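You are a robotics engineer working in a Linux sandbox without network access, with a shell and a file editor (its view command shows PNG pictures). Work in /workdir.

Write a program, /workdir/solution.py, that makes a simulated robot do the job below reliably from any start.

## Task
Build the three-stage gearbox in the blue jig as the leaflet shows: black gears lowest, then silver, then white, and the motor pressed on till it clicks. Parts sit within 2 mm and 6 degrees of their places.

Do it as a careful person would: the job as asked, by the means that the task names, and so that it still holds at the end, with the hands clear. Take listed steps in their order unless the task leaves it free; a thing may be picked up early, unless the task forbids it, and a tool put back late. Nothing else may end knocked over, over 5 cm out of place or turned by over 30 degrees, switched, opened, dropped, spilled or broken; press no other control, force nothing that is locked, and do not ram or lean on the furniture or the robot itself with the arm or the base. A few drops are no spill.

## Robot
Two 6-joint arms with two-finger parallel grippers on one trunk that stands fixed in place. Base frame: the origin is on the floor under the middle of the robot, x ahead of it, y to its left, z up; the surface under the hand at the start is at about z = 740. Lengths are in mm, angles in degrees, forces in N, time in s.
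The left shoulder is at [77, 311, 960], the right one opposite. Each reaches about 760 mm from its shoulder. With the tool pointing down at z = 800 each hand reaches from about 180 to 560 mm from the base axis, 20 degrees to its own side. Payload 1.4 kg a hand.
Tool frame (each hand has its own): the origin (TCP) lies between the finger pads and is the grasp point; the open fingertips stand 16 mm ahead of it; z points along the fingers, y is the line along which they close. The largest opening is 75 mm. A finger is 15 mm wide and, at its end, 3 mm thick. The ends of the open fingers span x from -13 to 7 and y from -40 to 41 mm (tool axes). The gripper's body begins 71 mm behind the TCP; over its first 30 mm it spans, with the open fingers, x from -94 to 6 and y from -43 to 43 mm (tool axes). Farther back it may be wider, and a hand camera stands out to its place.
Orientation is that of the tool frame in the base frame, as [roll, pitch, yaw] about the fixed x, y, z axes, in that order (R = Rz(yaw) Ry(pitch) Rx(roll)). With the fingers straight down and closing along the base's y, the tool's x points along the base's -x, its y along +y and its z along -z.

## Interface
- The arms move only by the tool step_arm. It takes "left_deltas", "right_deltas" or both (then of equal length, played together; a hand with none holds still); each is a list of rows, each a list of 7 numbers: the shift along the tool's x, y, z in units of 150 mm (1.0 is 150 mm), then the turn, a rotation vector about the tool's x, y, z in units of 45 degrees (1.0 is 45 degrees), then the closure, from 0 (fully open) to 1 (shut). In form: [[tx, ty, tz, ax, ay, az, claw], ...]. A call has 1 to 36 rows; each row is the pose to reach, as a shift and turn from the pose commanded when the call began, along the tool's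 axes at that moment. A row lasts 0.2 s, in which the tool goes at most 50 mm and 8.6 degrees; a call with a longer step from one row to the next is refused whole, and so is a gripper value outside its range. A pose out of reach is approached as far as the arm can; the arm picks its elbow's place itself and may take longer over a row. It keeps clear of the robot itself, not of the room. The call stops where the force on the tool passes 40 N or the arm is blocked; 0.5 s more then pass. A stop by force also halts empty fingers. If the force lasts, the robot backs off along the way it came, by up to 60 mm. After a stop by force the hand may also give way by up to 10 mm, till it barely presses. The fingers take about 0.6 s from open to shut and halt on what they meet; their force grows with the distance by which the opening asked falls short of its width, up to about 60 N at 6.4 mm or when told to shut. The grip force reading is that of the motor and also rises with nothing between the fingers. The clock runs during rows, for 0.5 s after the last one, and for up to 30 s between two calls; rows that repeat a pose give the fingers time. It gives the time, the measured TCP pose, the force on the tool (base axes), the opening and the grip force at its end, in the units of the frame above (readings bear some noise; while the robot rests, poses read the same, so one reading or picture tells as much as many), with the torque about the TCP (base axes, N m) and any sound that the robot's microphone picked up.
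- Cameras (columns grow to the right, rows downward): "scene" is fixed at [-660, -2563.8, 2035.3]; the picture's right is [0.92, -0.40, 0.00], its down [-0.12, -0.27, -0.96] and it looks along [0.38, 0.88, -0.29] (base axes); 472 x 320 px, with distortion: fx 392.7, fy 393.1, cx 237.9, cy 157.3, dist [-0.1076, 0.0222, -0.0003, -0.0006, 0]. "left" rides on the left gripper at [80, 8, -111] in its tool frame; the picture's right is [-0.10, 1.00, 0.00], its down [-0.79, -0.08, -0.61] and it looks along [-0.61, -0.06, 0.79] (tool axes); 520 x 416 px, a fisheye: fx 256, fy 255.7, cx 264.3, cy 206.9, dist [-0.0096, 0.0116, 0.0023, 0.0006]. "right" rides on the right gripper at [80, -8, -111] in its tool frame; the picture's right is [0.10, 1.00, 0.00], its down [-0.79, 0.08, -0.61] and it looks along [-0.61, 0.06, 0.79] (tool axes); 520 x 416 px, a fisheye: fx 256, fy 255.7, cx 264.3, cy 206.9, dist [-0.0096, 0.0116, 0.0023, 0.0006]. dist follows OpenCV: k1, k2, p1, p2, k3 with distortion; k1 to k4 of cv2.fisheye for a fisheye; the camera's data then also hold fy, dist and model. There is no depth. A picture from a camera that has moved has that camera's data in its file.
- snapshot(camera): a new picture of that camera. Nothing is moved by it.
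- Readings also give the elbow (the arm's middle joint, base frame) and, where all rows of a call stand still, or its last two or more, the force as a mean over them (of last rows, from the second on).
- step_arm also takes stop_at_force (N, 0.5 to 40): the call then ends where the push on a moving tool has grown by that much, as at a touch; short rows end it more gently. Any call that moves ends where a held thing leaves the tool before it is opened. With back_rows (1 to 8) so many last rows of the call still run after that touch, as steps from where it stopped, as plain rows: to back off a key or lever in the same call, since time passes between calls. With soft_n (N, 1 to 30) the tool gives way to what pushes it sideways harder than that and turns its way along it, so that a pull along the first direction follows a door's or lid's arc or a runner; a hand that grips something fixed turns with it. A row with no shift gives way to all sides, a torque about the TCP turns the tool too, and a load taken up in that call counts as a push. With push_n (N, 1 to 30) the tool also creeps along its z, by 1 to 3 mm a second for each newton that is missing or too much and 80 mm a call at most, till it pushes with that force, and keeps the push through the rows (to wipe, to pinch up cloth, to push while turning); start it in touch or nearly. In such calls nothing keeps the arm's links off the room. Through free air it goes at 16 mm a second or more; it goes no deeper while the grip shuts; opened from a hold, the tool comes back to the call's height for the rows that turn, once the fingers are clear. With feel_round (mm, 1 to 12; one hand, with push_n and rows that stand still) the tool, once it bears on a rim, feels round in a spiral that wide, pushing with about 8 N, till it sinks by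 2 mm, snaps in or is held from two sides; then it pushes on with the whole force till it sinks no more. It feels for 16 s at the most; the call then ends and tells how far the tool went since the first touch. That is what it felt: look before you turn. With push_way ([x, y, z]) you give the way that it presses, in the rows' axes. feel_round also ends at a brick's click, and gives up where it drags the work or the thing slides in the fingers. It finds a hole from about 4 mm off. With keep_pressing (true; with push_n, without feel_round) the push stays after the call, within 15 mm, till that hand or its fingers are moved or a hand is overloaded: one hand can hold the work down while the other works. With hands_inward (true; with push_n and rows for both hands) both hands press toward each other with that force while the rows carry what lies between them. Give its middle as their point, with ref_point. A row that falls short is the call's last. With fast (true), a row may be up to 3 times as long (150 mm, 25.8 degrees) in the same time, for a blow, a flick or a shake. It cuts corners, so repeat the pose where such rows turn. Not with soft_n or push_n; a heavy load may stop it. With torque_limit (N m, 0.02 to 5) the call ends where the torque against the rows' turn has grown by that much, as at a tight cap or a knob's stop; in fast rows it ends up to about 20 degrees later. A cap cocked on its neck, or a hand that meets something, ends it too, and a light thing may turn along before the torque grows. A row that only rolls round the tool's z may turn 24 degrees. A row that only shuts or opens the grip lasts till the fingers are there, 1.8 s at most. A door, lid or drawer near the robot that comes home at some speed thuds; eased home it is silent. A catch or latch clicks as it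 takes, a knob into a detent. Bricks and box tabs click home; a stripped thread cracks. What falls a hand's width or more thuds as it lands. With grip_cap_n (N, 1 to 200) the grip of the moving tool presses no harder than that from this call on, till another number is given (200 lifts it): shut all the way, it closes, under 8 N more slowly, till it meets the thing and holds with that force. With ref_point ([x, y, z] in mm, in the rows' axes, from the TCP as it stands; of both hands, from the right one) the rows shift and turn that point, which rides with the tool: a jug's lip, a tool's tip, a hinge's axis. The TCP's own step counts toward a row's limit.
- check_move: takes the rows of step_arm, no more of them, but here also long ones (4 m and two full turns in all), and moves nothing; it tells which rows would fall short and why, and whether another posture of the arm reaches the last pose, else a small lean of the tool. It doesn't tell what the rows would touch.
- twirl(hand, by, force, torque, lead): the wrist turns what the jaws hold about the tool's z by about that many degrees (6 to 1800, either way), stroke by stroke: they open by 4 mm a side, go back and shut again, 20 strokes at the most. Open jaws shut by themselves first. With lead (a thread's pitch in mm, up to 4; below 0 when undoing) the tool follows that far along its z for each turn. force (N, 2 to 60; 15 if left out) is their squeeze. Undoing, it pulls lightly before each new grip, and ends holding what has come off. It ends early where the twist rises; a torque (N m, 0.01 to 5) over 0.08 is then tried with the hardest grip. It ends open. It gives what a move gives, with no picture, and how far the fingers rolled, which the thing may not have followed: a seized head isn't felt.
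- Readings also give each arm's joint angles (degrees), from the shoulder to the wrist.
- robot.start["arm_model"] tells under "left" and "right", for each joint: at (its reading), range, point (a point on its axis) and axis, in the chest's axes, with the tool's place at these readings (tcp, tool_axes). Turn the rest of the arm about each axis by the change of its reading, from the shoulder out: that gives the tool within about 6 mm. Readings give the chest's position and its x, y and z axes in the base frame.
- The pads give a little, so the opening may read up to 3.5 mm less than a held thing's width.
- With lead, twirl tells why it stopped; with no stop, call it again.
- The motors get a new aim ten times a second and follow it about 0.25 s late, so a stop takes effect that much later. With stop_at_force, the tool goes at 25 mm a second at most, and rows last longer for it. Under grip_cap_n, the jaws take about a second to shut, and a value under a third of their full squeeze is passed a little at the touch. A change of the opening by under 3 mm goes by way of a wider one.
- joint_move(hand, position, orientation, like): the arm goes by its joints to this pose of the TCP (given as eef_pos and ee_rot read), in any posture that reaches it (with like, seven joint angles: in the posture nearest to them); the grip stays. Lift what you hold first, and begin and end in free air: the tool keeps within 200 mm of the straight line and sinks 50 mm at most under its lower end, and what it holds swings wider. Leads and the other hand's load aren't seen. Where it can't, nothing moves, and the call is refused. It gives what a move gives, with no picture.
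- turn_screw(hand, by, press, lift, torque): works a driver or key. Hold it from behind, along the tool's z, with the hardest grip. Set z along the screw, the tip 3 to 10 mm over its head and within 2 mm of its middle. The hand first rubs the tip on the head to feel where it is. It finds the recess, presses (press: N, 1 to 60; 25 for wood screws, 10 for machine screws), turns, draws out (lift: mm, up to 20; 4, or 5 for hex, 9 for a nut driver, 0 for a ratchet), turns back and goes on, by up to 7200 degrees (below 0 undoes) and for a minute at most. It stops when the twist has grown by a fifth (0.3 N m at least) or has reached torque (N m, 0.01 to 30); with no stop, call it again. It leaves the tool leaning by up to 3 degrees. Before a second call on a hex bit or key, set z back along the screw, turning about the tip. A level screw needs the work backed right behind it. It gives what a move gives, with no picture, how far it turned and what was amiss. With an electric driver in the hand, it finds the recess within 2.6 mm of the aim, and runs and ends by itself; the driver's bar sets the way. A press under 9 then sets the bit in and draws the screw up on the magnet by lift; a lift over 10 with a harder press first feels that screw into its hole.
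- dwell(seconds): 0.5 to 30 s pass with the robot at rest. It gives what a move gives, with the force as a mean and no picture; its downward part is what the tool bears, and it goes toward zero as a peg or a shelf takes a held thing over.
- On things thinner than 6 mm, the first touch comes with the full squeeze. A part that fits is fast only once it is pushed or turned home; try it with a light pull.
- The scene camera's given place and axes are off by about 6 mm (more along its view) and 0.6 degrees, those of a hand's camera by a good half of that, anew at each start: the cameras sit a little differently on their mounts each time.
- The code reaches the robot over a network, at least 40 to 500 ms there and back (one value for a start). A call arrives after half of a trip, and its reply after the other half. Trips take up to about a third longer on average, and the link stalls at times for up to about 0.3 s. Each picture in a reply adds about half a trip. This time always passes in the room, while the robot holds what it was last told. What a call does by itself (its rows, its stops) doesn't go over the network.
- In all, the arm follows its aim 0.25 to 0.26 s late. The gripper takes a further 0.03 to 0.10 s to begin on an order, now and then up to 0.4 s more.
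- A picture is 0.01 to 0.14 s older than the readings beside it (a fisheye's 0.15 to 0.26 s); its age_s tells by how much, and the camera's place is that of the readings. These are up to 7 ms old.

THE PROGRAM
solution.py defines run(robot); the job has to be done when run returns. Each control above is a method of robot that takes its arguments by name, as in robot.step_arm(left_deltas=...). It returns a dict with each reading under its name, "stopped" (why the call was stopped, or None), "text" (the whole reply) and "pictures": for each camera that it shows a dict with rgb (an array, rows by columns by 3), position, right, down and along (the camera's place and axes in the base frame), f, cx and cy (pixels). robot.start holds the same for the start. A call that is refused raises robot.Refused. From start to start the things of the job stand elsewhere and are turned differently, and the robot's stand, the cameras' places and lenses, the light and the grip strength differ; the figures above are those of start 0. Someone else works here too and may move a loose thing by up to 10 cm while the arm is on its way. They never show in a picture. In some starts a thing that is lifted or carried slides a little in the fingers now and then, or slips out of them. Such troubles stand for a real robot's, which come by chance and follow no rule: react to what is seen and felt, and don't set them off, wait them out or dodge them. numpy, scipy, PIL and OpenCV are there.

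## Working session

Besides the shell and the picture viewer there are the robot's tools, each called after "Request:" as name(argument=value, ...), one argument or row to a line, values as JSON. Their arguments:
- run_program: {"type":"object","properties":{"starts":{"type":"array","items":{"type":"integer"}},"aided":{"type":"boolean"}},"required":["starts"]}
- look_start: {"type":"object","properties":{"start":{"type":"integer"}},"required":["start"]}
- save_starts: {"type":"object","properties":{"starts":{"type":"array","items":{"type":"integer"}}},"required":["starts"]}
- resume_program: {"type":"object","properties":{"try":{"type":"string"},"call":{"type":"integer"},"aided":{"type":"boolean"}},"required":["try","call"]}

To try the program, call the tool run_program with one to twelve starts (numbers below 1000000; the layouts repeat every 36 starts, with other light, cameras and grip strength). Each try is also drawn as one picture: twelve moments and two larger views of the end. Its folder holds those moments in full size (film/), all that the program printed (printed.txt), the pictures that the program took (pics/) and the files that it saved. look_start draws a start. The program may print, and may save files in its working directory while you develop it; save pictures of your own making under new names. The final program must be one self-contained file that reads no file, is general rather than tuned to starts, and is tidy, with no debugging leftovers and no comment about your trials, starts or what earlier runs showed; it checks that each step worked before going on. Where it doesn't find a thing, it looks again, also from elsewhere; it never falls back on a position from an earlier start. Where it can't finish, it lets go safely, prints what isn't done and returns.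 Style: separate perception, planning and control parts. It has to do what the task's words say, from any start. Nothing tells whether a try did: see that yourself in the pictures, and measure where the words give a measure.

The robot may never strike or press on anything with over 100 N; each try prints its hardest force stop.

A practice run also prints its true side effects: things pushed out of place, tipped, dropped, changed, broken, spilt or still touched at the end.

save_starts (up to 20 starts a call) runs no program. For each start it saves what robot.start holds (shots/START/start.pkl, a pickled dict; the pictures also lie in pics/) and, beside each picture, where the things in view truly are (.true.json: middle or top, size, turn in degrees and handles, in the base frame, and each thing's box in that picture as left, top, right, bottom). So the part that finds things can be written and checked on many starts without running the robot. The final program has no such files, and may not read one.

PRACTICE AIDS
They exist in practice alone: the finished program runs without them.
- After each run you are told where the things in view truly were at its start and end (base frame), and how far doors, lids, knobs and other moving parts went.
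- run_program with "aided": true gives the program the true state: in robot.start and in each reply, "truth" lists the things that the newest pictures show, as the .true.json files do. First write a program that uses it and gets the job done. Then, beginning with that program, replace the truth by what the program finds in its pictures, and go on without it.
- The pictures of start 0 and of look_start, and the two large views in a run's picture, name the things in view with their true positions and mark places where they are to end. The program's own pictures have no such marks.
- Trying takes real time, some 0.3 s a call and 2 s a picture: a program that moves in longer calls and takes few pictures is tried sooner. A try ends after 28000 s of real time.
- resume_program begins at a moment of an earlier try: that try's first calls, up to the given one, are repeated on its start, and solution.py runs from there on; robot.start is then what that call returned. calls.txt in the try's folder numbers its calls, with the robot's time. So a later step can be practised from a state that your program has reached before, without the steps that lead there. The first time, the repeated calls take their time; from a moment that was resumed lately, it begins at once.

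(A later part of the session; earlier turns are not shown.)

```bash
cd /workdir; cat src/50_job.py
```

```text
# ================================================================ the job

@dataclass(eq=False)
class Seat:
    """Where a part belongs: at its home in the jig's frame, resting on the part in another seat.

    Coming down, the part meets a pin, a bore or a dowel at each of the entry heights. It is let
    go at the release height, and may then lie beside its home by the play, a twist.
    """
    name: str
    kind: Kind
    base: 'Seat'
    home: np.ndarray
    entries: tuple = ()
    release: float = 1.0
    play: tuple = (.3, .3, .3, .3, .3, .5)
    colour: str = None
    part: Thing = None

    @property
    def offset(self):
        return inverse(self.base.home) @ self.home

    @property
    def pose(self):
        return self.base.part.pose @ self.offset

    def suits(self, part):
        """Whether a part may be one for this seat. A gear's colour is sure only from close by."""
        darkest, lightest = PLANET_SHADES.get(self.colour, (-np.inf, np.inf))
        doubt = 0 if part.inspected else 0.3
        return part.kind is self.kind and darkest - doubt <= part.shade <= lightest + doubt


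def leaflet():
    """The jig and then the seats, in the order of the leaflet's steps. One pin of each disc points away from the robot."""
    pins = turn('z', -90)
    jig = Seat('jig', JIG, None, np.eye(4))
    housing = Seat('cover', COVER, jig, shift(z=22), (14, DOWEL_LENGTH))
    disc = Seat('spindle', SPINDLE, housing, pins @ shift(z=13), (46,), 3, (.3, .3, .3, .3, .3, 3))
    seats = [jig, housing, Seat('bearing', BEARING, housing, shift(z=51), (5,), 2), disc]
    for colour, ring, planet_height, ring_height in zip(PLANET_SHADES, RINGS, (64, 79, 94), (56, 74, 89)):
        if colour != 'black':
            disc = Seat(f'carrier for the {colour} stage', CARRIER, jig, pins @ shift(z=planet_height - 14.5), (9,), 4, (1, 1, .3, .3, .3, 3))
            seats.append(disc)
        for number, angle in enumerate(PIN_ANGLES, 1):
            home = pins @ turn('z', angle) @ shift(PIN_CIRCLE, 0, planet_height)
            seats.append(Seat(f'{colour} planet {number}', PLANET, disc, home, (PIN_LENGTH,), 2, (.4, .4, .3, .3, .3, 1), colour))
        housing = Seat(ring.name, ring, housing, shift(z=ring_height), (planet_height + 9.5 - ring_height, DOWEL_LENGTH))
        seats.append(housing)
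    return seats + [Seat('motor', MOTOR, housing, shift(z=95), (7,), 0)]


class Scout:
    """Takes the arms' cameras round the bench."""
    SURVEY = [(0, 310, 0), (-36, 330, 0), (-38, 500, 15), (-10, 500, 15), (20, 500, 15), (36, 310, 0)]
    JIG_VIEWS = [(240, 0, 10, 10), (220, 55, 15, 15), (200, 30, 30, 20), (220, -30, 30, 10), (230, -55, 10, 25), (250, 0, 0, 35)]

    def __init__(self, bench, arms, planner):
        self.bench, self.arms, self.planner = bench, arms, planner
        self.rounds = 0

    def park(self, arm):
        goal = arm.chain.solve(hand_pose(arm.chain, 65 * arm.side, 330, 980, 0))
        if abs(arm.q - goal).max() > 5:
            arm.move(*self.planner.route(arm, goal))

    def go(self, arm, q):
        """Takes an arm to a posture, with the other arm out of the way."""
        self.park(self.arms[arm is self.arms[0]])
        arm.move(*self.planner.route(arm, q), rest=2)

    def pictures(self, arm, postures):
        """A picture from each of the postures that the arm can get to."""
        for q in postures:
            if q is None:
                continue
            try:
                self.go(arm, q)
            except Setback as setback:
                print(f'A view is left out: {setback}.')
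            else:
                yield arm.picture()

    def survey(self):
        """Pictures of the whole bench, each time from other places."""
        swing, roll = wrap(12 * self.rounds, 36), 25 * (self.rounds % 2)
        self.rounds += 1
        return [picture for arm in self.arms for picture in self.pictures(arm, [
            arm.chain.solve(hand_pose(arm.chain, (azimuth + swing) * arm.side, radius, TABLE + 190, pitch, roll))
            for azimuth, radius, pitch in self.SURVEY])]

    def calibrate(self, arm, jig, earlier):
        """Learns an arm's errors, and the jig's place, from views of the jig all round."""
        pictures, seen = [picture for picture in earlier if picture.sensor is arm.sensor], 0
        for picture in self.pictures(arm, (self.planner.view(arm, jig.middle() + (0, 0, 10), *view) for view in self.JIG_VIEWS)):
            seen += self.bench.observe(picture, jig)
            pictures.append(picture)
        if seen >= 3:
            self.bench.see_fingers(pictures)
        return seen >= 3

    def find_jig(self, pictures):
        """Picks the jig from the pictures one by one, as the cameras do not agree yet."""
        options = []
        for picture in pictures:
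            for guess in Finder(self.bench, [picture]).find([JIG]):
                options.append((guess.density * guess.gain, guess.thing.pose))
                self.bench.forget(guess.thing)
        if not options:
            return None
        pose = max(options, key=lambda option: option[0])[1]
        yaw = 90 + wrap(heading(pose[:3, 0]) - 90, 180)
        return self.bench.add(Thing(JIG, shift(*pose[:2, 3], TABLE) @ turn('z', yaw)), [15, 15, .1, .03, .03, 7])

    def explore(self):
        """Finds the jig, calibrates both arms on it, and finds everything else."""
        for _ in range(3):
            pictures = self.survey()
            jig = self.find_jig(pictures)
            if jig and all(self.calibrate(arm, jig, pictures) for arm in self.arms[::-1]):
                self.bench.table = Table()
                finder = Finder(self.bench, pictures)
                finder.find_fixtures(jig)
                finder.find_parts()
                return jig
            if jig:
                self.bench.forget(jig)
        raise Setback('the jig is not to be found')

    def look_round(self, point, kind):
        """Looks round a point from up to three sides, till no part of a kind is lacking."""
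        arm = min(self.arms, key=lambda arm: length(point - arm.chain.base) - 60 * (length(point - arm.tool()[:3, 3]) < 200))
        point = np.r_[point[:2], TABLE]
        for picture in self.pictures(arm, (self.planner.view(arm, point, 290, roll, 5, 5) for roll in (0, 60, -60))):
            Finder(self.bench, [picture]).find_parts()
            if not self.bench.lacks(kind):
                return

    def look_everywhere(self, kind):
        """Finds all loose parts anew. If one of a kind is still lacking, mirages get another chance."""
        pictures = self.survey()
        for part in self.bench.loose_parts():
            self.bench.forget(part)
        finder = Finder(self.bench, pictures)
        finder.find_parts()
        if self.bench.lacks(kind):
            self.bench.mirages.clear()
            finder.find_parts()


class Fitter:
    """Takes parts from the bench and fits them, one at a time."""
    TRIES, HOVER, SINK = 10, 4.0, 5.0
    PROBES = [(0, 0), (0, 0), (-1.6, 0), (1.6, 0), (0, 1.6), (0, -1.6)]
    HAND_WEIGHTS = (1, 1, .1, .25, .25, .15)

    def __init__(self, bench, planner, scout, seats):
        self.bench, self.planner, self.scout, self.seats = bench, planner, scout, seats
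        self.arm, self.part = scout.arms[0], None

    @property
    def holding(self):
        return bool(self.part and self.part.holder)

    @property
    def stack(self):
        return [seat.part for seat in self.seats if seat.part]

    def on_stack(self, part):
        return length((part.middle() - self.stack[0].middle())[:2]) < 32

    def fit(self, seat):
        """Fits a part to its seat, trying again after each setback."""
        setbacks = 0
        for _ in range(self.TRIES):
            try:
                if setbacks:
                    self.recover(regrip=setbacks > 1)
                if not self.holding and not (self.part and self.part.fitted):
                    setbacks = 0
                    self.fetch(seat)
                if self.holding:
                    self.insert(seat)
                self.check_seat(seat)
            except Setback as setback:
                print(f'The {seat.name} is tried again: {setback}.')
                setbacks += 1
            else:
                seat.part, self.part = self.part, None
                return
        raise Setback(f'the {seat.name} could not be fitted')

    def recover(self, regrip):
        """Backs the working hand off. A part that it does not hold is looked for anew."""
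        arm, part = self.arm, self.part
        if not part:
            return
        arm.grip(arm.asked_opening)
        if self.holding and arm.opening < part.kind.width - 4:
            self.let_go(0)
            self.bench.forget(part)
        elif not self.holding and not self.on_stack(part):
            self.bench.forget(part)
        if part not in self.bench.things:
            self.part = None
        if arm.tool()[2, 3] < TABLE + 190:
            arm.rise(35)
        if not self.part:
            self.scout.look_round(part.middle(), part.kind)
        elif self.holding and regrip:
            self.set_down(self.planner.spare_pose(arm, part))

    # ------------------------------------------------------------ fetching a part

    def choose(self, seat):
        """The loose part for a seat; if none is known, it is looked for. The darkest gears go first."""
        if not any(map(seat.suits, self.bench.loose_parts())):
            self.part = None
            self.scout.look_everywhere(seat.kind)
        parts = list(filter(seat.suits, self.bench.loose_parts()))
        if not parts:
            raise Setback('it is not to be found')
        return min(parts, key=lambda part: part.shade * bool(seat.colour) - 0.25 * (part is self.part) - 9 * self.on_stack(part))

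    def fetch(self, seat):
        """Ends with the part for a seat in a hand, gripped in a way that suits the seat."""
        relays, seen = 0, None
        for _ in range(14):
            part = self.part = self.choose(seat)
            plan = self.planner.plan(part, shift(z=seat.release) @ seat.pose, relays)
            arm = self.arm = plan.arm
            above = shift(z=max(42, part.kind.shape.height - part.kind.grip_height + 22)) @ part.pose @ plan.grasp
            way = difference(above, arm.tool())
            arm.asked_opening = min(part.kind.width + Planner.PICK_GAP, Gripper.WIDEST)
            if part is not seen or length(way[:3]) > 12 or length(way[3:]) > 12:
                self.scout.go(arm, arm.aim(above))
            if part is not seen or length(way[:3]) > 60:
                seen = self.inspect()
            elif plan.stroke is not None:
                self.rake(plan)
            else:
                self.pick(plan.grasp)
                if plan.relay is None:
                    return
                self.set_down(plan.relay)
                relays, seen = relays + 1, None
        raise Setback('it could not be taken')

    def inspect(self):
        """Finds the part anew from close by, and returns it. If it has gone, it is looked for nearby."""
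        part, picture = self.part, self.arm.picture()
        if self.on_stack(part):
            self.bench.loosen(part, Bench.LOOSE)
            if self.bench.observe(picture, part):
                return part
        self.bench.forget(part)
        self.part = Finder(self.bench, [picture]).find_near(part.kind, part.middle())
        if self.part:
            self.part.inspected = True
        else:
            self.bench.mirages.append(part)
            self.scout.look_round(part.middle(), part.kind)
        return self.part

    def rake(self, plan):
        """Draws the part along with shut fingers, and looks where it has got to."""
        arm, part = self.arm, self.part
        start = part.pose @ plan.grasp
        arm.grip(0)
        arm.poise(start, arm.fingertips(), 10, self.HAND_WEIGHTS, 1.5, 4)
        arm.dip(arm.fingertips(), (arm.tool() - start)[2, 3] + 8)
        arm.glide(shift(*plan.stroke - (0, 0, 8)) @ start, 0.1, free=False)
        arm.rise(50)
        arm.grip(Gripper.WIDEST)
        self.part = None
        self.bench.forget(part)
        self.scout.look_round(part.middle() + plan.stroke, part.kind)

    def pick(self, grasp):
        """Grips the part and lifts it. Flat parts leave little room, so the floor is felt for first."""
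        arm, part, kind = self.arm, self.part, self.part.kind
        arm.poise(part.pose @ grasp, arm.fingertips(), 10, self.HAND_WEIGHTS, 2.5, 1)
        if not self.bench.observe(arm.picture(), part):
            raise Setback('it is not under the hand')
        if kind in SMALL_PARTS and not self.on_stack(part):
            self.feel_floor(grasp)
        for tries in itertools.count():
            error = arm.error(part.pose @ grasp, arm.fingertips())
            if abs(error[2]) < kind.grip_slack and length(error[:2]) < 3.5:
                break
            if tries > 6:
                raise Setback('the fingers do not get down beside it')
            arm.poise(part.pose @ grasp, arm.fingertips(), 8, self.HAND_WEIGHTS, 0.9, 4)
            arm.dip(arm.fingertips(), -arm.error(part.pose @ grasp, arm.fingertips())[2], free=True)
        arm.grip(kind.width - 6.5)
        if not -3.5 < arm.opening - kind.width < 2:
            arm.grip(kind.width + Planner.PICK_GAP)
            raise Setback('the fingers did not close on it')
        self.bench.take(part, arm.sensor)
        arm.drive.load(kind.mass)
        arm.rise(55 if kind is SPINDLE else 30)

    def feel_floor(self, grasp):
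        """Lowers the open fingers beside the part till they rest on the floor."""
        arm, part = self.arm, self.part
        arm.poise(shift(z=-part.kind.grip_height) @ part.pose @ grasp, arm.fingertips(), 11, self.HAND_WEIGHTS, 0.9, 4)
        arm.dip(arm.fingertips(), arm.fingertips()[2] - part.pose[2, 3] + 3)
        for _ in range(3):
            before = arm.fingertips()[2]
            arm.dip(arm.fingertips(), 7)
            if before - arm.fingertips()[2] < 1.5:
                break
        if arm.fingertips()[2] > part.pose[2, 3] + 5:
            raise Setback('the fingers have met something')
        self.bench.touch_floor(part, arm.sensor)

    def check_grip(self, picture):
        """Finds the held part in a picture; it may have slid in the fingers, or out of them."""
        if self.arm.opening < self.part.kind.width - 4:
            raise Setback('it has slipped out of the fingers')
        for distance in (0.4, 3):
            self.bench.allow_slide(self.part, distance)
            if self.bench.observe(picture, self.part):
                return
        raise Setback('it is not seen in the hand')

    def let_go(self, gap):
        part = self.part
        part.place, part.holder = part.pose, None
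        self.arm.drive.load(0)
        self.arm.grip(part.kind.width + gap)

    def set_down(self, pose):
        """Lays the held part on the mat."""
        arm, part = self.arm, self.part
        self.scout.go(arm, arm.aim(shift(z=25) @ pose @ inverse(part.place)))
        self.bench.allow_slide(part, 2)
        self.bench.observe(arm.picture(), part)
        arm.poise(pose @ inverse(part.place), part.pose[:3, 3], self.HOVER + 1, (.2, .2, .15, .8, .8, .1), 0.9, 4)
        arm.dip(part.pose[:3, 3], (part.pose - pose)[2, 3] + self.SINK)
        self.let_go(Planner.PICK_GAP)
        part.place = shift(*(part.pose - pose)[:2, 3]) @ pose
        self.bench.belief.reset(part, np.diag(Bench.UPRIGHT ** 2))
        arm.rise(part.kind.shape.height - part.kind.grip_height + 20)

    # ------------------------------------------------------------ fitting it

    def look_at_stack(self):
        """Takes a picture and learns from the jig, the top housing part and the top disc in it."""
        picture, stack = self.arm.picture(), self.stack
        housing = [thing for thing in stack[1:] if thing.kind.period == 180]
        discs = [thing for thing in stack if thing.kind.period == 120]
        for thing in stack[:1] + housing[-1:] + discs[-1:]:
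            self.bench.observe(picture, thing)
        return picture

    def insert(self, seat):
        """Takes the held part to its seat and lets it go there. A motor that has clicked on stays on."""
        arm, part = self.arm, self.part
        alike = turn('z', np.arange(0, 360, part.kind.period or 10))
        raised = shift(z=seat.release + 3) @ seat.pose
        part.place = part.place @ inverse(self.planner.best_pose(arm, part, raised @ alike, True)) @ raised
        top = max(apply(thing.pose, thing.kind.shape.rims)[:, 2].max() for thing in self.stack)
        self.scout.go(arm, arm.aim(self.tool_over(seat, top - seat.pose[2, 3] + 12)))
        self.check_grip(self.look_at_stack())
        arm.clicked = False
        try:
            for entry in seat.entries:
                self.enter(seat, entry)
            if part.kind is MOTOR:
                self.click_on()
            else:
                self.lower(seat)
        except Setback:
            if not arm.clicked:
                raise
        self.let_go(Planner.RELEASE_GAP)
        self.unsettle(seat.base)
        self.bench.put(part, seat.base.part, seat.offset, seat.play)
        arm.rise(part.kind.shape.height - part.kind.grip_height + 22)

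    def unsettle(self, seat):
        """Allows for a fitted part's having been pushed about within its play."""
        if seat.kind.period == 120:
            self.bench.loosen(seat.part, np.multiply(seat.play, (.7, .7, 0, 0, 0, .7)))

    def tool_over(self, seat, height, aside=(0, 0)):
        """The tool's pose that holds the part at a height over its seat."""
        return shift(*aside, height) @ seat.pose @ inverse(self.part.place)

    def height(self, seat):
        return self.part.pose[2, 3] - seat.pose[2, 3]

    def tip(self):
        """The middle of the held part's face that meets the stack."""
        return apply(self.part.pose, (0, 0, {COVER: 25, MOTOR: 5}.get(self.part.kind, 0)))

    def weights(self):
        """How much each of the six errors of the held part's pose matters."""
        tilt = 0.15 + self.part.kind.shape.radius / 150
        return 1, 1, .15, tilt, tilt, {0: .02, 120: .3, 180: .6}[self.part.kind.period]

    def hover(self, seat, entry, aside):
        """Brings the held part onto the shoulder's arc through an entry."""
        if entry == seat.entries[0]:
            self.arm.poise(self.tool_over(seat, entry, aside), self.tip(), self.HOVER, self.weights(), 0.8, 3)
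            self.check_grip(self.look_at_stack())
        self.arm.poise(self.tool_over(seat, entry, aside), self.tip(), self.HOVER, self.weights(), 0.45, 6)

    def enter(self, seat, entry):
        """Lowers the held part past an entry. If it stays on top, it is tried a little aside.
        A part that only binds on the dowels drops home when it is let go."""
        arm, dowels = self.arm, entry == DOWEL_LENGTH
        outward = turn('z', heading(self.tip() - arm.chain.base))[:2, :2]
        inside = entry - min(2.5, entry / 3)
        for tries, probe in enumerate(self.PROBES[:2] if dowels else self.PROBES):
            if tries:
                self.unsettle(seat.base)
                arm.rise(7, 0.1)
            self.hover(seat, entry, outward @ probe)
            arm.dip(self.tip(), self.height(seat) - entry + self.SINK)
            if self.height(seat) > inside:
                arm.press(self.tip(), 5)
            if self.height(seat) < inside or arm.clicked:
                return
            self.bench.touch(self.part, seat.base.part, seat.pose[2, 3] + entry - 0.4)
        if not dowels:
            raise Setback('it does not go in')

    def lower(self, seat):
        """Takes the part on down to its release height. What has play is drawn to the middle of it."""
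        if self.height(seat) > seat.release + 10:
            self.arm.glide(self.tool_over(seat, seat.release), 0.06, free=False)
        self.sink(seat)
        if seat.kind in (SPINDLE, CARRIER, PLANET):
            goal = shift(z=seat.release + 1) @ self.stack[0].pose @ seat.home @ inverse(self.part.place)
            self.arm.settle(goal, self.tip(), np.diag(self.weights()), 0.8, 3)
            self.sink(seat)

    def sink(self, seat):
        for _ in range(2):
            if self.height(seat) > seat.release + 2.5:
                self.arm.dip(self.tip(), self.height(seat) - seat.release + 1)

    def click_on(self):
        """Presses the motor on, harder each time, till it has clicked."""
        for force in (6, 12, 20):
            self.arm.press(self.tip(), force)
            if self.arm.clicked:
                return
        raise Setback('it does not click')

    def check_seat(self, seat):
        """Looks whether the part has gone home; in doubt, from other sides too."""
        arm, part = self.arm, self.part
        looks = [self.bench.misplacement(self.look_at_stack(), part)]
        if looks[0][1] < 12 or arm.clicked:
            return
        views = (self.planner.view(arm, part.middle(), 190, roll, 5, 20) for roll in (50, -50))
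        for picture in self.scout.pictures(arm, views):
            self.bench.observe(picture, self.stack[0])
            looks.append(self.bench.misplacement(picture, part))
            if np.median([surprise for _, surprise in looks]) < 20:
                return
        part.place, part.fitted = max((fit for fit, _ in looks), key=lambda fit: fit.support).pose, False
        self.bench.belief.reset(part, np.diag(Bench.LOOSE ** 2))
        raise Setback('it has not gone home')

    def build(self):
        """Fills the seats that are still empty, in their order."""
        if not self.stack:
            self.seats[0].part = self.scout.explore()
        for seat in self.seats:
            if not seat.part:
                self.fit(seat)

    def withdraw(self):
        """Sets down what a hand may still hold, and takes both hands clear."""
        for _ in range(3):
            try:
                if self.holding:
                    self.recover(regrip=True)
                for arm in self.scout.arms:
                    self.scout.park(arm)
                return
            except Setback as setback:
                print(f'The hands are not clear yet: {setback}.')


def run(robot):
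    bench, seats = Bench(), leaflet()
    arms = [Arm(robot, name, bench.belief) for name in ('right', 'left')]
    planner = Planner(bench, arms)
    fitter = Fitter(bench, planner, Scout(bench, arms, planner), seats)
    try:
        fitter.build()
        print('The gearbox is built.')
    except Setback as setback:
        print(f'Not finished: {setback}. Still to fit:', ', '.join(seat.name for seat in seats[1:] if not seat.part))
    fitter.withdraw()
```

```bash
cd /workdir; cat src/00_head.py src/11_things.py src/21_belief.py src/24_bench.py
```

```text
"""Builds the three-stage planetary gearbox in its jig.

The file has five parts:
  models      the shapes of the things and the kinematics of the arms,
  perception  finds things in the hand cameras' pictures and calibrates the arms on them,
  planning    chooses grasps, views and paths that are in reach and clear of everything,
  control     drives the soft arms against their joint friction,
  the job     takes the leaflet's steps in turn and checks each one.

Lengths are in mm and angles in degrees. A pose is a 4x4 matrix; a twist is a shift and a
rotation vector, six numbers. Joint angles are those of class Chain.
"""
import copy
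import functools
import itertools
from dataclasses import dataclass, replace

import cv2
import numpy as np

TABLE = 740.0
RAD = np.pi / 180


class Setback(Exception):
    """A step did not go as planned and has to be tried again."""


def shift(x=0.0, y=0.0, z=0.0):
    """Pose(s) that only translate."""
    offset = np.stack(np.broadcast_arrays(x, y, z), -1)
    pose = np.zeros(offset.shape[:-1] + (4, 4)) + np.eye(4)
    pose[..., :3, 3] = offset
    return pose


def turn(axis, degrees):
    """Pose(s) that only rotate, about 'x', 'y' or 'z'."""
    angle = np.asarray(degrees, float) * RAD
    i, j = {'x': (1, 2), 'y': (2, 0), 'z': (0, 1)}[axis]
    pose = np.zeros(angle.shape + (4, 4)) + np.eye(4)
    pose[..., i, i] = pose[..., j, j] = np.cos(angle)
    pose[..., j, i] = np.sin(angle)
    pose[..., i, j] = -np.sin(angle)
    return pose


def inverse(pose):
    return np.linalg.inv(pose)


def apply(pose, points):
    """Points moved by a pose."""
    return np.asarray(points, float) @ pose[:3, :3].T + pose[:3, 3]


def nudged(pose, twist):
    """The pose shifted by a twist and turned by it about its own origin."""
    out = pose.copy()
    out[:3, :3] = cv2.Rodrigues(np.asarray(twist[3:], float) * RAD)[0] @ pose[:3, :3]
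    out[:3, 3] += twist[:3]
    return out


def difference(pose, origin):
    """The twist that nudges origin into pose."""
    rotation = pose[:3, :3] @ origin[:3, :3].T
    skew = (rotation - rotation.T)[[2, 0, 1], [1, 2, 0]] / 2
    cosine = (np.trace(rotation) - 1) / 2
    vector = skew if cosine > 0.9999 else cv2.Rodrigues(rotation)[0].ravel()
    return np.r_[pose[:3, 3] - origin[:3, 3], vector / RAD]


def carried(lever):
    """The matrix that restates a twist about a point that lies at lever from its origin."""
    matrix = np.eye(6)
    matrix[:3, 3:] = np.cross(np.eye(3), lever).T * RAD
    return matrix


def turned(pose):
    """The matrix that restates a twist given in a pose's axes in the axes around it."""
    return np.kron(np.eye(2), pose[:3, :3])


def wrap(degrees, period=360.0):
    return (degrees + period / 2) % period - period / 2


def length(vectors):
    return np.sqrt(np.einsum('...i,...i', vectors, vectors))


def heading(vector):
    return np.arctan2(vector[..., 1], vector[..., 0]) / RAD


def tilt_of(pose):
    """How far the z axis leans from the vertical."""
    return np.arccos(np.clip(pose[..., 2, 2], -1, 1)) / RAD


EAR, PIN_CIRCLE, PIN_LENGTH, DOWEL_LENGTH = 34.0, 16.0, 9.5, 5.5
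PIN_ANGLES = (0.0, 120.0, 240.0)
ALL_FAINT = ('top', 'foot', 'mouth', 'floor', 'flank')


def ears(material, bottom, top, dowel='steel', faint=()):
    """The two ears of a housing part, along x, with their dowels."""
    pieces = [Tube(material, 0, 6.1, bottom, top, x, faint=faint) for x in (-EAR, EAR)]
    return pieces + [Tube(dowel, 0, 2, top, top + DOWEL_LENGTH, x, faint=ALL_FAINT) for x in (-EAR, EAR) if dowel]


def pinned_disc(top):
    """The disc of the spindle or a carrier, with its three pins."""
    pins = [Tube('steel', 0, 1.8, top, top + PIN_LENGTH - 1, *turn('z', a)[:2, 0] * PIN_CIRCLE, faint=('foot',))
            for a in PIN_ANGLES]
    return [Tube('steel', 0, 21.4, top - 4.5, top, faint=('foot', 'flank')), *pins]


@dataclass(eq=False)
class Kind:
    """A sort of thing.

    Its shape repeats every period degrees about its axis (0: it is round). It is gripped where
    it is width wide, with the fingertips down to grip_height, give or take grip_slack. Besides
    upright, it can rest at the given tilts.
    """
    name: str
    shape: Solid
    period: float
    count: int = 1
    width: float = 0.0
    grip_height: float = 0.0
    grip_slack: float = 0.0
    mass: float = 0.0
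    tilts: tuple = ()

    def yaws(self, step):
        return np.arange(0, self.period or 1, step)


def ring(colour, inner, outer, height, dowel, mass):
    shape = Solid(Tube(colour, inner, outer, 0, height, faint=('crease',)), *ears(colour, 0, height, dowel, ('crease',)))
    return Kind(f'{colour} ring', shape, 180, 1, 58, 4.5, 3, mass)


JIG = Kind('jig', Solid(Tube('blue', 21.25, 28.7, 9.1, 47.7, faint=('floor',)), *ears('blue', 9.1, 47.7),
                        Box('grey', 62.3, 48.5, 0, 9.1, faint=('foot',))), 180)
KIT_PLATE = Kind('kit plate', Solid(
    Box('cream', 137.5, 101.2, 0, 6, faint=('foot',)),
    Tube('white', 5.4, 11, 6, 35.6, -87, 48.6, ('foot', 'floor', 'flank')),
    Tube('white', 8.9, 17.3, 6, 14, 61, -50.8, ('foot', 'floor', 'flank')),
    Tube('white', 16, 20, 6, 11, -61, -51.5, ALL_FAINT),
    *[Tube('white', 8, 12, 6, 9, x, 48, ALL_FAINT) for x in (0, 87)],
    *[Tube('steel', 0, 5, 6, 7.5, x, y, ALL_FAINT) for x in (-131.5, 131.5) for y in (-95.3, 95.3)]), 360)
TRAY = Kind('tray', Solid(Box('blue', 100, 80, 0, 4, faint=ALL_FAINT),
                          *[Box('blue', 1.5, 80, 4, 12, x, 0, ('foot',)) for x in (-98.5, 98.5)],
                          *[Box('blue', 100, 1.5, 4, 12, 0, y, ('foot',)) for y in (-78.5, 78.5)]), 180)
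LEAFLET = Kind('leaflet', Solid(*[Box('paper', 96 - 9 * k, 212, 0, 34 * k + 34, 9 * k, 0, ALL_FAINT) for k in range(8)]), 360)

STAND = Kind('robot stand', Solid(Box('dark', 168, 450, 0, 862)), 360)

COVER = Kind('cover', Solid(Tube('silver', 13, 28.8, 26.2, 33.5, faint=('crease', 'mouth', 'floor')),
                            Tube('silver', 13, 18, 16, 26.2, faint=ALL_FAINT),
                            Tube('silver', 6, 14.8, 0, 25.5, faint=('top', 'mouth', 'floor')),
                            *ears('silver', 26.2, 33.5, faint=('crease',))), 180, 1, 58, 26, 2.2, 0.08, (15, 62))
BEARING = Kind('bearing', Solid(Tube('silver', 10.15, 12.6, 6.6, 7.4, faint=('foot', 'mouth', 'floor', 'flank')),
                                Tube('red', 6.9, 10.15, 6.6, 7.4, faint=('foot', 'floor', 'flank')),
                                Tube('silver', 4.95, 6.9, 6.6, 7.4, faint=('top', 'foot', 'floor', 'flank')),
                                Tube('mirror', 4.95, 12.6, 0, 6.6, faint=ALL_FAINT)), 0, 1, 26, 3.6, 1.2, 0.02)
SPINDLE = Kind('spindle', Solid(*pinned_disc(50.5), Tube('mirror', 0, 4.9, 0, 46, faint=('top', 'foot'))),
               120, 1, 43, 41, 2.3, 0.09, (70,))
CARRIER = Kind('carrier', Solid(*pinned_disc(14.2), Tube('mirror', 0, 7.8, 0, 9.7, faint=ALL_FAINT)),
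               120, 2, 43, 6.3, 1.7, 0.075, (31,))
MOTOR = Kind('motor', Solid(Tube('dark', 0, 28.9, 10, 15, faint=('foot', 'flank')),
                            Tube('olive', 0, 18.4, 15, 53, faint=('top', 'foot')),
                            Tube('steel', 0, 18.2, 53, 63, faint=('top', 'foot')),
                            Tube('dark', 0, 18.2, 63, 72.6, faint=('foot',)),
                            Tube('steel', 0, 6, 72.6, 75.7, faint=('foot', 'flank')),
                            Tube('mirror', 0, 7.8, 0, 10, faint=ALL_FAINT),
                            *ears('dark', 10, 15, None, ('foot', 'flank'))), 180, 1, 38, 28, 4, 0.23, (25, 100))
PLANET = Kind('planet', Solid(Tube('gear', 2.5, 8.4, 0, 9.4, faint=('crease', 'floor'))), 0, 9, 15, 1.5, 2.5, 0.01)
RINGS = [ring('black', 23.1, 28.7, 17.3, 'steel', 0.14), ring('silver', 23.35, 29, 14.8, 'steel', 0.12),
         ring('white', 23.25, 28.9, 15.3, 'white', 0.02)]
LARGE_PARTS, SMALL_PARTS = [COVER, SPINDLE, CARRIER, MOTOR, *RINGS], [BEARING, PLANET]
PARTS = LARGE_PARTS + SMALL_PARTS


@dataclass(eq=False)
class Thing:
    """Something on the bench or in a hand. Its place is in the base frame, or in the tool
    frame of the arm whose Sensor is its holder. Its shade is its log brightness."""
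    kind: Kind
    place: np.ndarray
    holder: object = None
    shade: float = 0.0
    inspected: bool = False
    fitted: bool = False

    @property
    def pose(self):
        return self.holder.present_tool() @ self.place if self.holder else self.place

    def middle(self):
        return apply(self.pose, self.kind.shape.middle)

    def correct(self, twist):
        self.place = nudged(self.place, twist)

    def terms(self, point):
        """Its twist about a point with the errors that the Belief holds, as (member, Jacobian) pairs."""
        own, holder = carried(point - self.pose[:3, 3]), self.holder
        if not holder:
            return [(self, own)]
        return [(self, own @ turned(holder.present_tool())), (holder, holder.tool_jacobian(holder.q, holder.play, point))]


class Gripper:
    """The shape of a hand in its tool frame."""
    TIP, WIDEST = 16.0, 75.0
    CORNER = np.array([5.5, 0, TIP])

    @classmethod
    def lowest(cls, tool):
        """The lowest point between the fingertips."""
        return min(apply(tool, [cls.CORNER, (-2.5, 0, cls.TIP)]), key=lambda point: point[2])

    @classmethod
    def hides(cls, eye, rays, opening, margin=1.5):
        """How far along each ray from the hand's own camera the hand is met; infinite for a miss."""
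        bodies = [box_planes((-97, -85, -200), (7, 85, -68))]
        for side in (-1, 1):
            bodies.append(np.array([[1, 0, 0, 7], [0, 0, 1, cls.TIP], [-.64, 0, .77, 14.2], [0, 0, -1, 70],
                                    [0, -side, 0, -opening / 2], [0, .93 * side, .37, .93 * (opening / 2 + 2) + 5.9]]))
        hits = [clip_rays(planes + (0, 0, 0, margin), eye, rays) for planes in bodies]
        return np.min([np.where(enter < leave, enter, np.inf) for enter, leave in hits], 0)


class Fingertips:
    """The outline of the ends of the wide open fingers, as their own camera sees them."""
    radius, middle = Gripper.WIDEST / 2, Gripper.CORNER

    def outline(self, eye, step):
        lines = [((0, 3.3, -2), (0, .18, -1), 11), ((-11, 0, -.8), (-.36, 0, -.4), 11), ((0, 1, 0), (0, .2, 0), 6)]
        points = np.vstack([np.add(start, np.outer(np.arange(count), way)) for start, way, count in lines])
        points += Gripper.CORNER + (0, self.radius, 0)
        tangents = np.vstack([np.tile(way, (count, 1)) for _, way, count in lines])
        return np.vstack([points, points * (1, -1, 1)]), np.vstack([tangents, tangents * (1, -1, 1)])


class Belief:
    """A Kalman filter over the errors of the arms' calibrations and of the things' poses.

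    Each member owns a block of the state and takes up its corrections through correct().
    """

    def __init__(self):
        self.blocks = {}
        self.covariance = np.zeros((0, 0))

    def reset(self, member, covariance):
        """Starts a member's block anew, unrelated to all others."""
        if member not in self.blocks:
            self.blocks[member] = len(self.covariance) + np.arange(len(covariance))
            self.covariance = np.pad(self.covariance, (0, len(covariance)))
        block = self.blocks[member]
        self.covariance[block] = self.covariance[:, block] = 0
        self.covariance[np.ix_(block, block)] = covariance

    def drop(self, member):
        block = self.blocks.pop(member)
        self.covariance = np.delete(np.delete(self.covariance, block, 0), block, 1)
        self.blocks = {other: rows - len(block) * (rows[0] > block[0]) for other, rows in self.blocks.items()}

    def derive(self, member, rows, noise):
        """Replaces a member's block by a linear function of the state, plus noise."""
        block, shared = self.blocks[member], rows @ self.covariance
        self.covariance[block], self.covariance[:, block] = shared, shared.T
        self.covariance[np.ix_(block, block)] = shared @ rows.T + noise

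    def fade(self, member, part, keep, variance):
        """Lets a part of a block decay toward its resting variance."""
        block = self.blocks[member][part]
        self.covariance[block] *= keep[:, None]
        self.covariance[:, block] *= keep
        self.covariance[block, block] += (1 - keep ** 2) * variance

    def rows(self, *terms):
        """A measurement's Jacobian, from (member, Jacobian on its block) pairs."""
        rows = np.zeros((len(terms[0][1]), len(self.covariance)))
        for member, jacobian in terms:
            rows[:, self.blocks[member]] += jacobian
        return rows

    def spread(self, rows):
        return rows @ self.covariance @ rows.T

    def update(self, rows, residual, noise):
        shared = self.covariance @ rows.T
        gain = np.linalg.solve(rows @ shared + noise, shared.T).T
        self.covariance -= gain @ shared.T
        self.covariance = (self.covariance + self.covariance.T) / 2
        correction = gain @ residual
        for member, block in self.blocks.items():
            member.correct(correction[block])


class Sensor:
    """Where an arm's tool and camera truly are, given the angles that its motors read.

    A joint's true angle differs by an offset, a gain, its sag under the hand's weight, the play
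    of its gears and a small drift that changes as the arm moves. The arm's foot and the
    camera's mount are a little out of place too. The errors nearly cancel in the position of
    the tool in the middle of the work space, where the arm was calibrated.
    """
    FOOT, MOUNT, JOINTS, PLAY, DRIFT = slice(0, 6), slice(6, 12), slice(12, 42), slice(30, 36), slice(36, 42)
    SPREAD = np.r_[[15] * 3, .3, .45, .01, 3, 2.5, 3.3, [.25] * 3, .35, .7, .5, 2.4, 1.5, 2.2, [.1] * 6,
                   .01, .1, .15, .35, .3, .3, [.04] * 6, .06, .05, .04, .08, .06, .1]
    HALF_PLAY = np.array([.17, .04, .02, .04, .06, .12])
    USUAL = np.r_[0, 0, 0, .15, -.9, np.zeros(8), .75, -.1, 1, np.zeros(9), .08, -.1, .35, .65, 0,
                  -HALF_PLAY, np.zeros(6)]
    MID_POSTURE = np.array([0, 30, 70, 60, 0, 0])
    HAND_WEIGHT_AT = (-44, 0, -130)

    def __init__(self, chain, q, mount, belief):
        self.chain, self.mount, self.belief = chain, mount, belief
        self.values = self.USUAL.copy()
        self.mat_colour = 90 * np.array(MAT_COLOUR)
        self.q, self.play = q, np.zeros(6)
        belief.reset(self, np.diag(self.SPREAD ** 2))
        middle = shift(chain.base[0] + 320, chain.base[1], TABLE + 60) @ turn('y', 180)
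        q = chain.solve(middle)
        belief.update(belief.rows((self, self.tool_jacobian(q, self.play, middle[:3, 3])[:3])),
                      (middle - self.tool(q, self.play))[:3, 3] + (0.3, 0.8, -1.5), np.diag([1.5, 2.5, 2.5]) ** 2)

    def correct(self, change):
        self.values += change

    def moved_to(self, q, play):
        travel = abs(q - self.q) + 3 * abs(play - self.play)
        keep = np.exp(-travel / 12 - length(travel) / 60)
        self.belief.fade(self, self.DRIFT, keep, self.SPREAD[self.DRIFT] ** 2)
        self.values[self.DRIFT] *= keep
        self.q, self.play = q, play

    def terms(self, q, play):
        """The change of each true angle with each of the joints' error values."""
        lever = -self.chain.jacobian(q, apply(self.chain.tool(q), self.HAND_WEIGHT_AT))[2] / RAD / 100
        return np.hstack([np.diag(t) for t in (np.ones(6), (q - self.MID_POSTURE) / 50, lever, play, np.ones(6))])

    def foot(self):
        return nudged(shift(*self.chain.base), self.values[self.FOOT]) @ shift(*-self.chain.base)

    def true_mount(self):
        return nudged(self.mount, self.values[self.MOUNT])

    def true_angles(self, q, play=np.zeros(6)):
        return q + self.terms(q, play) @ self.values[self.JOINTS]

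    def tool(self, q, play):
        return self.foot() @ self.chain.tool(self.true_angles(q, play))

    def present_tool(self):
        return self.tool(self.q, self.play)

    def solve(self, tool, play=np.zeros(6)):
        """The motor angles that bring the tool truly to a pose."""
        q = true = self.chain.solve(inverse(self.foot()) @ tool)
        for _ in range(2):
            q = true - self.terms(q, play) @ self.values[self.JOINTS]
        return q

    def tool_jacobian(self, q, play, point):
        """The tool's twist about a point with each error value."""
        terms, foot = self.terms(q, play), self.foot()
        joints = self.chain.jacobian(q + terms @ self.values[self.JOINTS], apply(inverse(foot), point))
        return np.hstack([carried(point - apply(foot, self.chain.base)), np.zeros((6, 6)), turned(foot) @ joints @ terms])

    def camera_jacobian(self, picture, point):
        """The camera's twist about a point with each error value."""
        jacobian = self.tool_jacobian(picture.q, picture.play, point)
        jacobian[:, self.MOUNT] = carried(point - picture.eye) @ turned(picture.tool)
        return jacobian


class Table:
    """The outline of the mat, as far as it has been seen."""

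    def __init__(self):
        self.corners = np.zeros((0, 2))

    def widen(self, points):
        points = np.float32(np.vstack([self.corners, points]))
        if len(points):
            self.corners = cv2.approxPolyDP(cv2.convexHull(points), 2, True)[:, 0]

    def margin(self, points):
        """How far points lie within the outline."""
        sides = np.roll(self.corners, -1, 0) - self.corners
        margins = [(points[..., :2] - corner) @ (side[::-1] * (-1, 1) / length(side)) for corner, side in zip(self.corners, sides)]
        return np.min(margins + [np.full(points.shape[:-1], np.inf)], 0)


class Bench:
    """The things that are known, kept up to date together with the arms' calibrations. A mirage
    is a part that was seen from afar but is not there."""
    UPRIGHT, TILTED, ASKEW = np.array([[6, 6, .3, .3, .3, 12], [6, 6, 1, 3, 3, 15], [6, 6, 3, 10, 10, 15]])
    LOOSE, SLID = np.array([[2, 2, 3.5, 3, 3, 3], [1, 1, 3, 6, 6, 1]])
    SLACK = np.diag([.2 ** 2] * 3 + [.05 ** 2] * 3)

    def __init__(self):
        self.belief = Belief()
        self.things, self.mirages = [], []
        self.table = Table()

    def add(self, thing, spread):
        self.things.append(thing)
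        self.belief.reset(thing, np.diag(np.square(spread)))
        return thing

    def forget(self, thing):
        self.things.remove(thing)
        self.belief.drop(thing)

    def loosen(self, thing, spread):
        """Allows for a thing's having moved by about that twist."""
        self.belief.derive(thing, self.belief.rows((thing, np.eye(6))), np.diag(np.square(spread)))

    def lacks(self, kind):
        return sum(thing.kind is kind for thing in self.things) < kind.count

    def loose_parts(self):
        return [thing for thing in self.things if thing.kind in PARTS and not thing.fitted and not thing.holder]

    def hiders(self, picture, thing):
        """The things that may stand between a camera and a thing."""
        way = thing.middle() - picture.eye

        def aside(other):
            to = other.middle() - picture.eye
            return length(to - way * np.clip(to @ way / (way @ way), 0, 1)) - other.kind.shape.extent

        return [other for other in self.things if other is not thing and aside(other) < thing.kind.shape.extent]

    def fits_in(self, thing):
        """Whether a thing would lie on the table, and not inside another one."""
        points = apply(thing.pose, np.vstack([thing.kind.shape.rims, thing.kind.shape.middle]))
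        near = [other for other in self.things if other.kind in PARTS + [JIG] and
                length(other.middle() - thing.middle()) < other.kind.shape.extent + thing.kind.shape.extent]
        return self.table.margin(thing.middle()) > 0.7 * min(thing.kind.shape.radius, 30) and all(
            other.kind.shape.distance(apply(inverse(other.pose), points)).min() > -4 for other in near)

    def doubts(self, thing):
        return any(other.kind is thing.kind and length(other.middle() - thing.middle()) < 20 for other in self.mirages)

    def floor(self, point):
        """The height of the flat surface under a point."""
        heights = [TABLE]
        for thing in self.things:
            if thing.kind in (JIG, KIT_PLATE, TRAY):
                base = next(piece for piece in thing.kind.shape.pieces if isinstance(piece, Box))
                if base.distance(apply(inverse(thing.pose), point) * (1, 1, 0)) <= 0:
                    heights.append(TABLE + base.top)
        return max(heights)

    def footing(self, part, spread):
        """The spread of a resting part's pose, widened where there is a step in the floor under it."""
        step = np.ptp([self.floor(part.middle() + way) for way in 12 * turn('z', range(0, 360, 60))[:, :3, 0]])
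        return np.maximum(spread, step * np.array([0, 0, .6, .3, .3, 0]))

    def seen_from(self, picture, thing):
        """The rows that give a thing's twist relative to a camera."""
        origin = thing.pose[:3, 3]
        return self.belief.rows(*thing.terms(origin), (picture.sensor, -picture.sensor.camera_jacobian(picture, origin)))

    def fit(self, picture, thing, spread=np.zeros(6)):
        """Fits a thing to a picture, allowing it a further spread, and learns nothing from it."""
        picture.place()
        prior = self.belief.spread(self.seen_from(picture, thing)) + self.SLACK + np.diag(np.square(spread))
        return fit_edges(picture, thing, prior, self.hiders(picture, thing))

    def misplacement(self, picture, part):
        """Fits a part to a picture loosely. Returns the fit, and how far it has the part's ears,
        or else its middle, from where they should be, across the line of sight."""
        fit = self.fit(picture, part, self.LOOSE)
        marks = [(side * EAR * (part.kind.period == 180), 0, part.kind.shape.height - DOWEL_LENGTH) for side in (-1, 1)]
        rays = apply(part.pose, marks) - picture.eye
        return fit, (length(np.cross(apply(fit.pose, marks) - picture.eye, rays)) / length(rays)).max()

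    def follow_grip(self, picture, part):
        """Learns from a picture how a held part lies. It is taken to have slid only if its edges clearly say so."""
        self.allow_slide(part, 0.4)
        held, slid = self.fit(picture, part), self.fit(picture, part, self.SLID)
        if slid.support > max(held.support * held.good + 0.1, Fit.LEAST_SUPPORT + 0.8 / np.sqrt(slid.count + 1)):
            self.allow_slide(part, 3)
        self.observe(picture, part)

    def observe(self, picture, thing):
        """Fits a thing to a picture and, if it is there, learns from that."""
        fit = self.fit(picture, thing)
        if fit.good:
            self.belief.update(self.seen_from(picture, thing), fit.measured, fit.noise)
            picture.place()
        return fit.good

    def see_fingers(self, pictures):
        """Learns the camera's mount from the open fingers, which stand out in the median of many pictures."""
        picture, sensor = copy.copy(pictures[-1]), pictures[-1].sensor
        picture.contrast, picture.opening = np.median([other.contrast for other in pictures], 0), 10 * Gripper.WIDEST
        picture.place()
        origin = picture.tool[:3, 3]
        jacobian = sensor.tool_jacobian(picture.q, picture.play, origin) - sensor.camera_jacobian(picture, origin)
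        rows = self.belief.rows((sensor, jacobian))
        fit = fit_edges(picture, Thing(Kind('fingers', Fingertips(), 0), picture.tool), self.belief.spread(rows) + self.SLACK)
        if fit.good:
            self.belief.update(rows, fit.measured, fit.noise)

    def take(self, thing, sensor):
        """The fingers have closed on a thing: they centre it and square its axis to their pads."""
        tool, origin = sensor.present_tool(), thing.pose[:3, 3]
        rows = self.belief.rows(*thing.terms(origin), (sensor, -sensor.tool_jacobian(sensor.q, sensor.play, origin)))
        rows = turned(tool).T @ rows
        rows[[1, 3, 5]] = 0
        place = inverse(tool) @ thing.pose
        axis = place[:3, 2]
        place = nudged(place, np.r_[0, -place[1, 3], 0, np.cross(axis, axis * (1, 0, 1)) / RAD])
        thing.place, thing.holder, thing.fitted = place, sensor, False
        level = np.cross((0, 1, 0), tool[2, :3])
        noise = np.diag([.15, .15, .15, .5, 1, .5]) ** 2
        noise[:3, :3] += 2 ** 2 * np.outer(level, level)
        noise[3:, 3:] += 4 ** 2 * np.outer(axis, axis)
        self.belief.derive(thing, rows, noise)

    def allow_slide(self, part, distance):
        """Allows for a held part's having slid up or down by about a distance, and swung about the pads."""
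        up = part.holder.present_tool()[2, :3]
        noise = np.diag([.3, .05, .3, .15, 3, .15]) ** 2
        noise[:3, :3] += np.outer(up, up)
        self.belief.derive(part, self.belief.rows((part, np.eye(6))), noise * distance ** 2)

    def touch_floor(self, part, sensor):
        """The fingertips rest on the floor on which a part stands."""
        corner = Gripper.lowest(sensor.present_tool())
        rows = self.belief.rows(*part.terms(part.pose[:3, 3]), (sensor, -sensor.tool_jacobian(sensor.q, sensor.play, corner)))
        self.belief.update(rows[2:3], np.clip([corner[2] - part.pose[2, 3]], -5, 5), np.eye(1) * 0.3 ** 2)

    def touch(self, part, base, height):
        """A held part has come to rest near a height, which rises and falls with that of its base."""
        origin = part.pose[:3, 3]
        rows = self.belief.rows(*part.terms(origin)) - self.belief.rows(*base.terms(origin))
        if abs(height - origin[2]) < 3:
            self.belief.update(rows[2:3], np.array([height - origin[2]]), np.eye(1) * 0.6 ** 2)

    def put(self, thing, base, offset, spread):
        """A thing lies at an offset from another one, give or take the spread."""
        thing.place, thing.holder, thing.fitted = base.pose @ offset, None, True
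        self.belief.derive(thing, self.belief.rows(*base.terms(thing.place[:3, 3])), np.diag(np.square(spread)))
```

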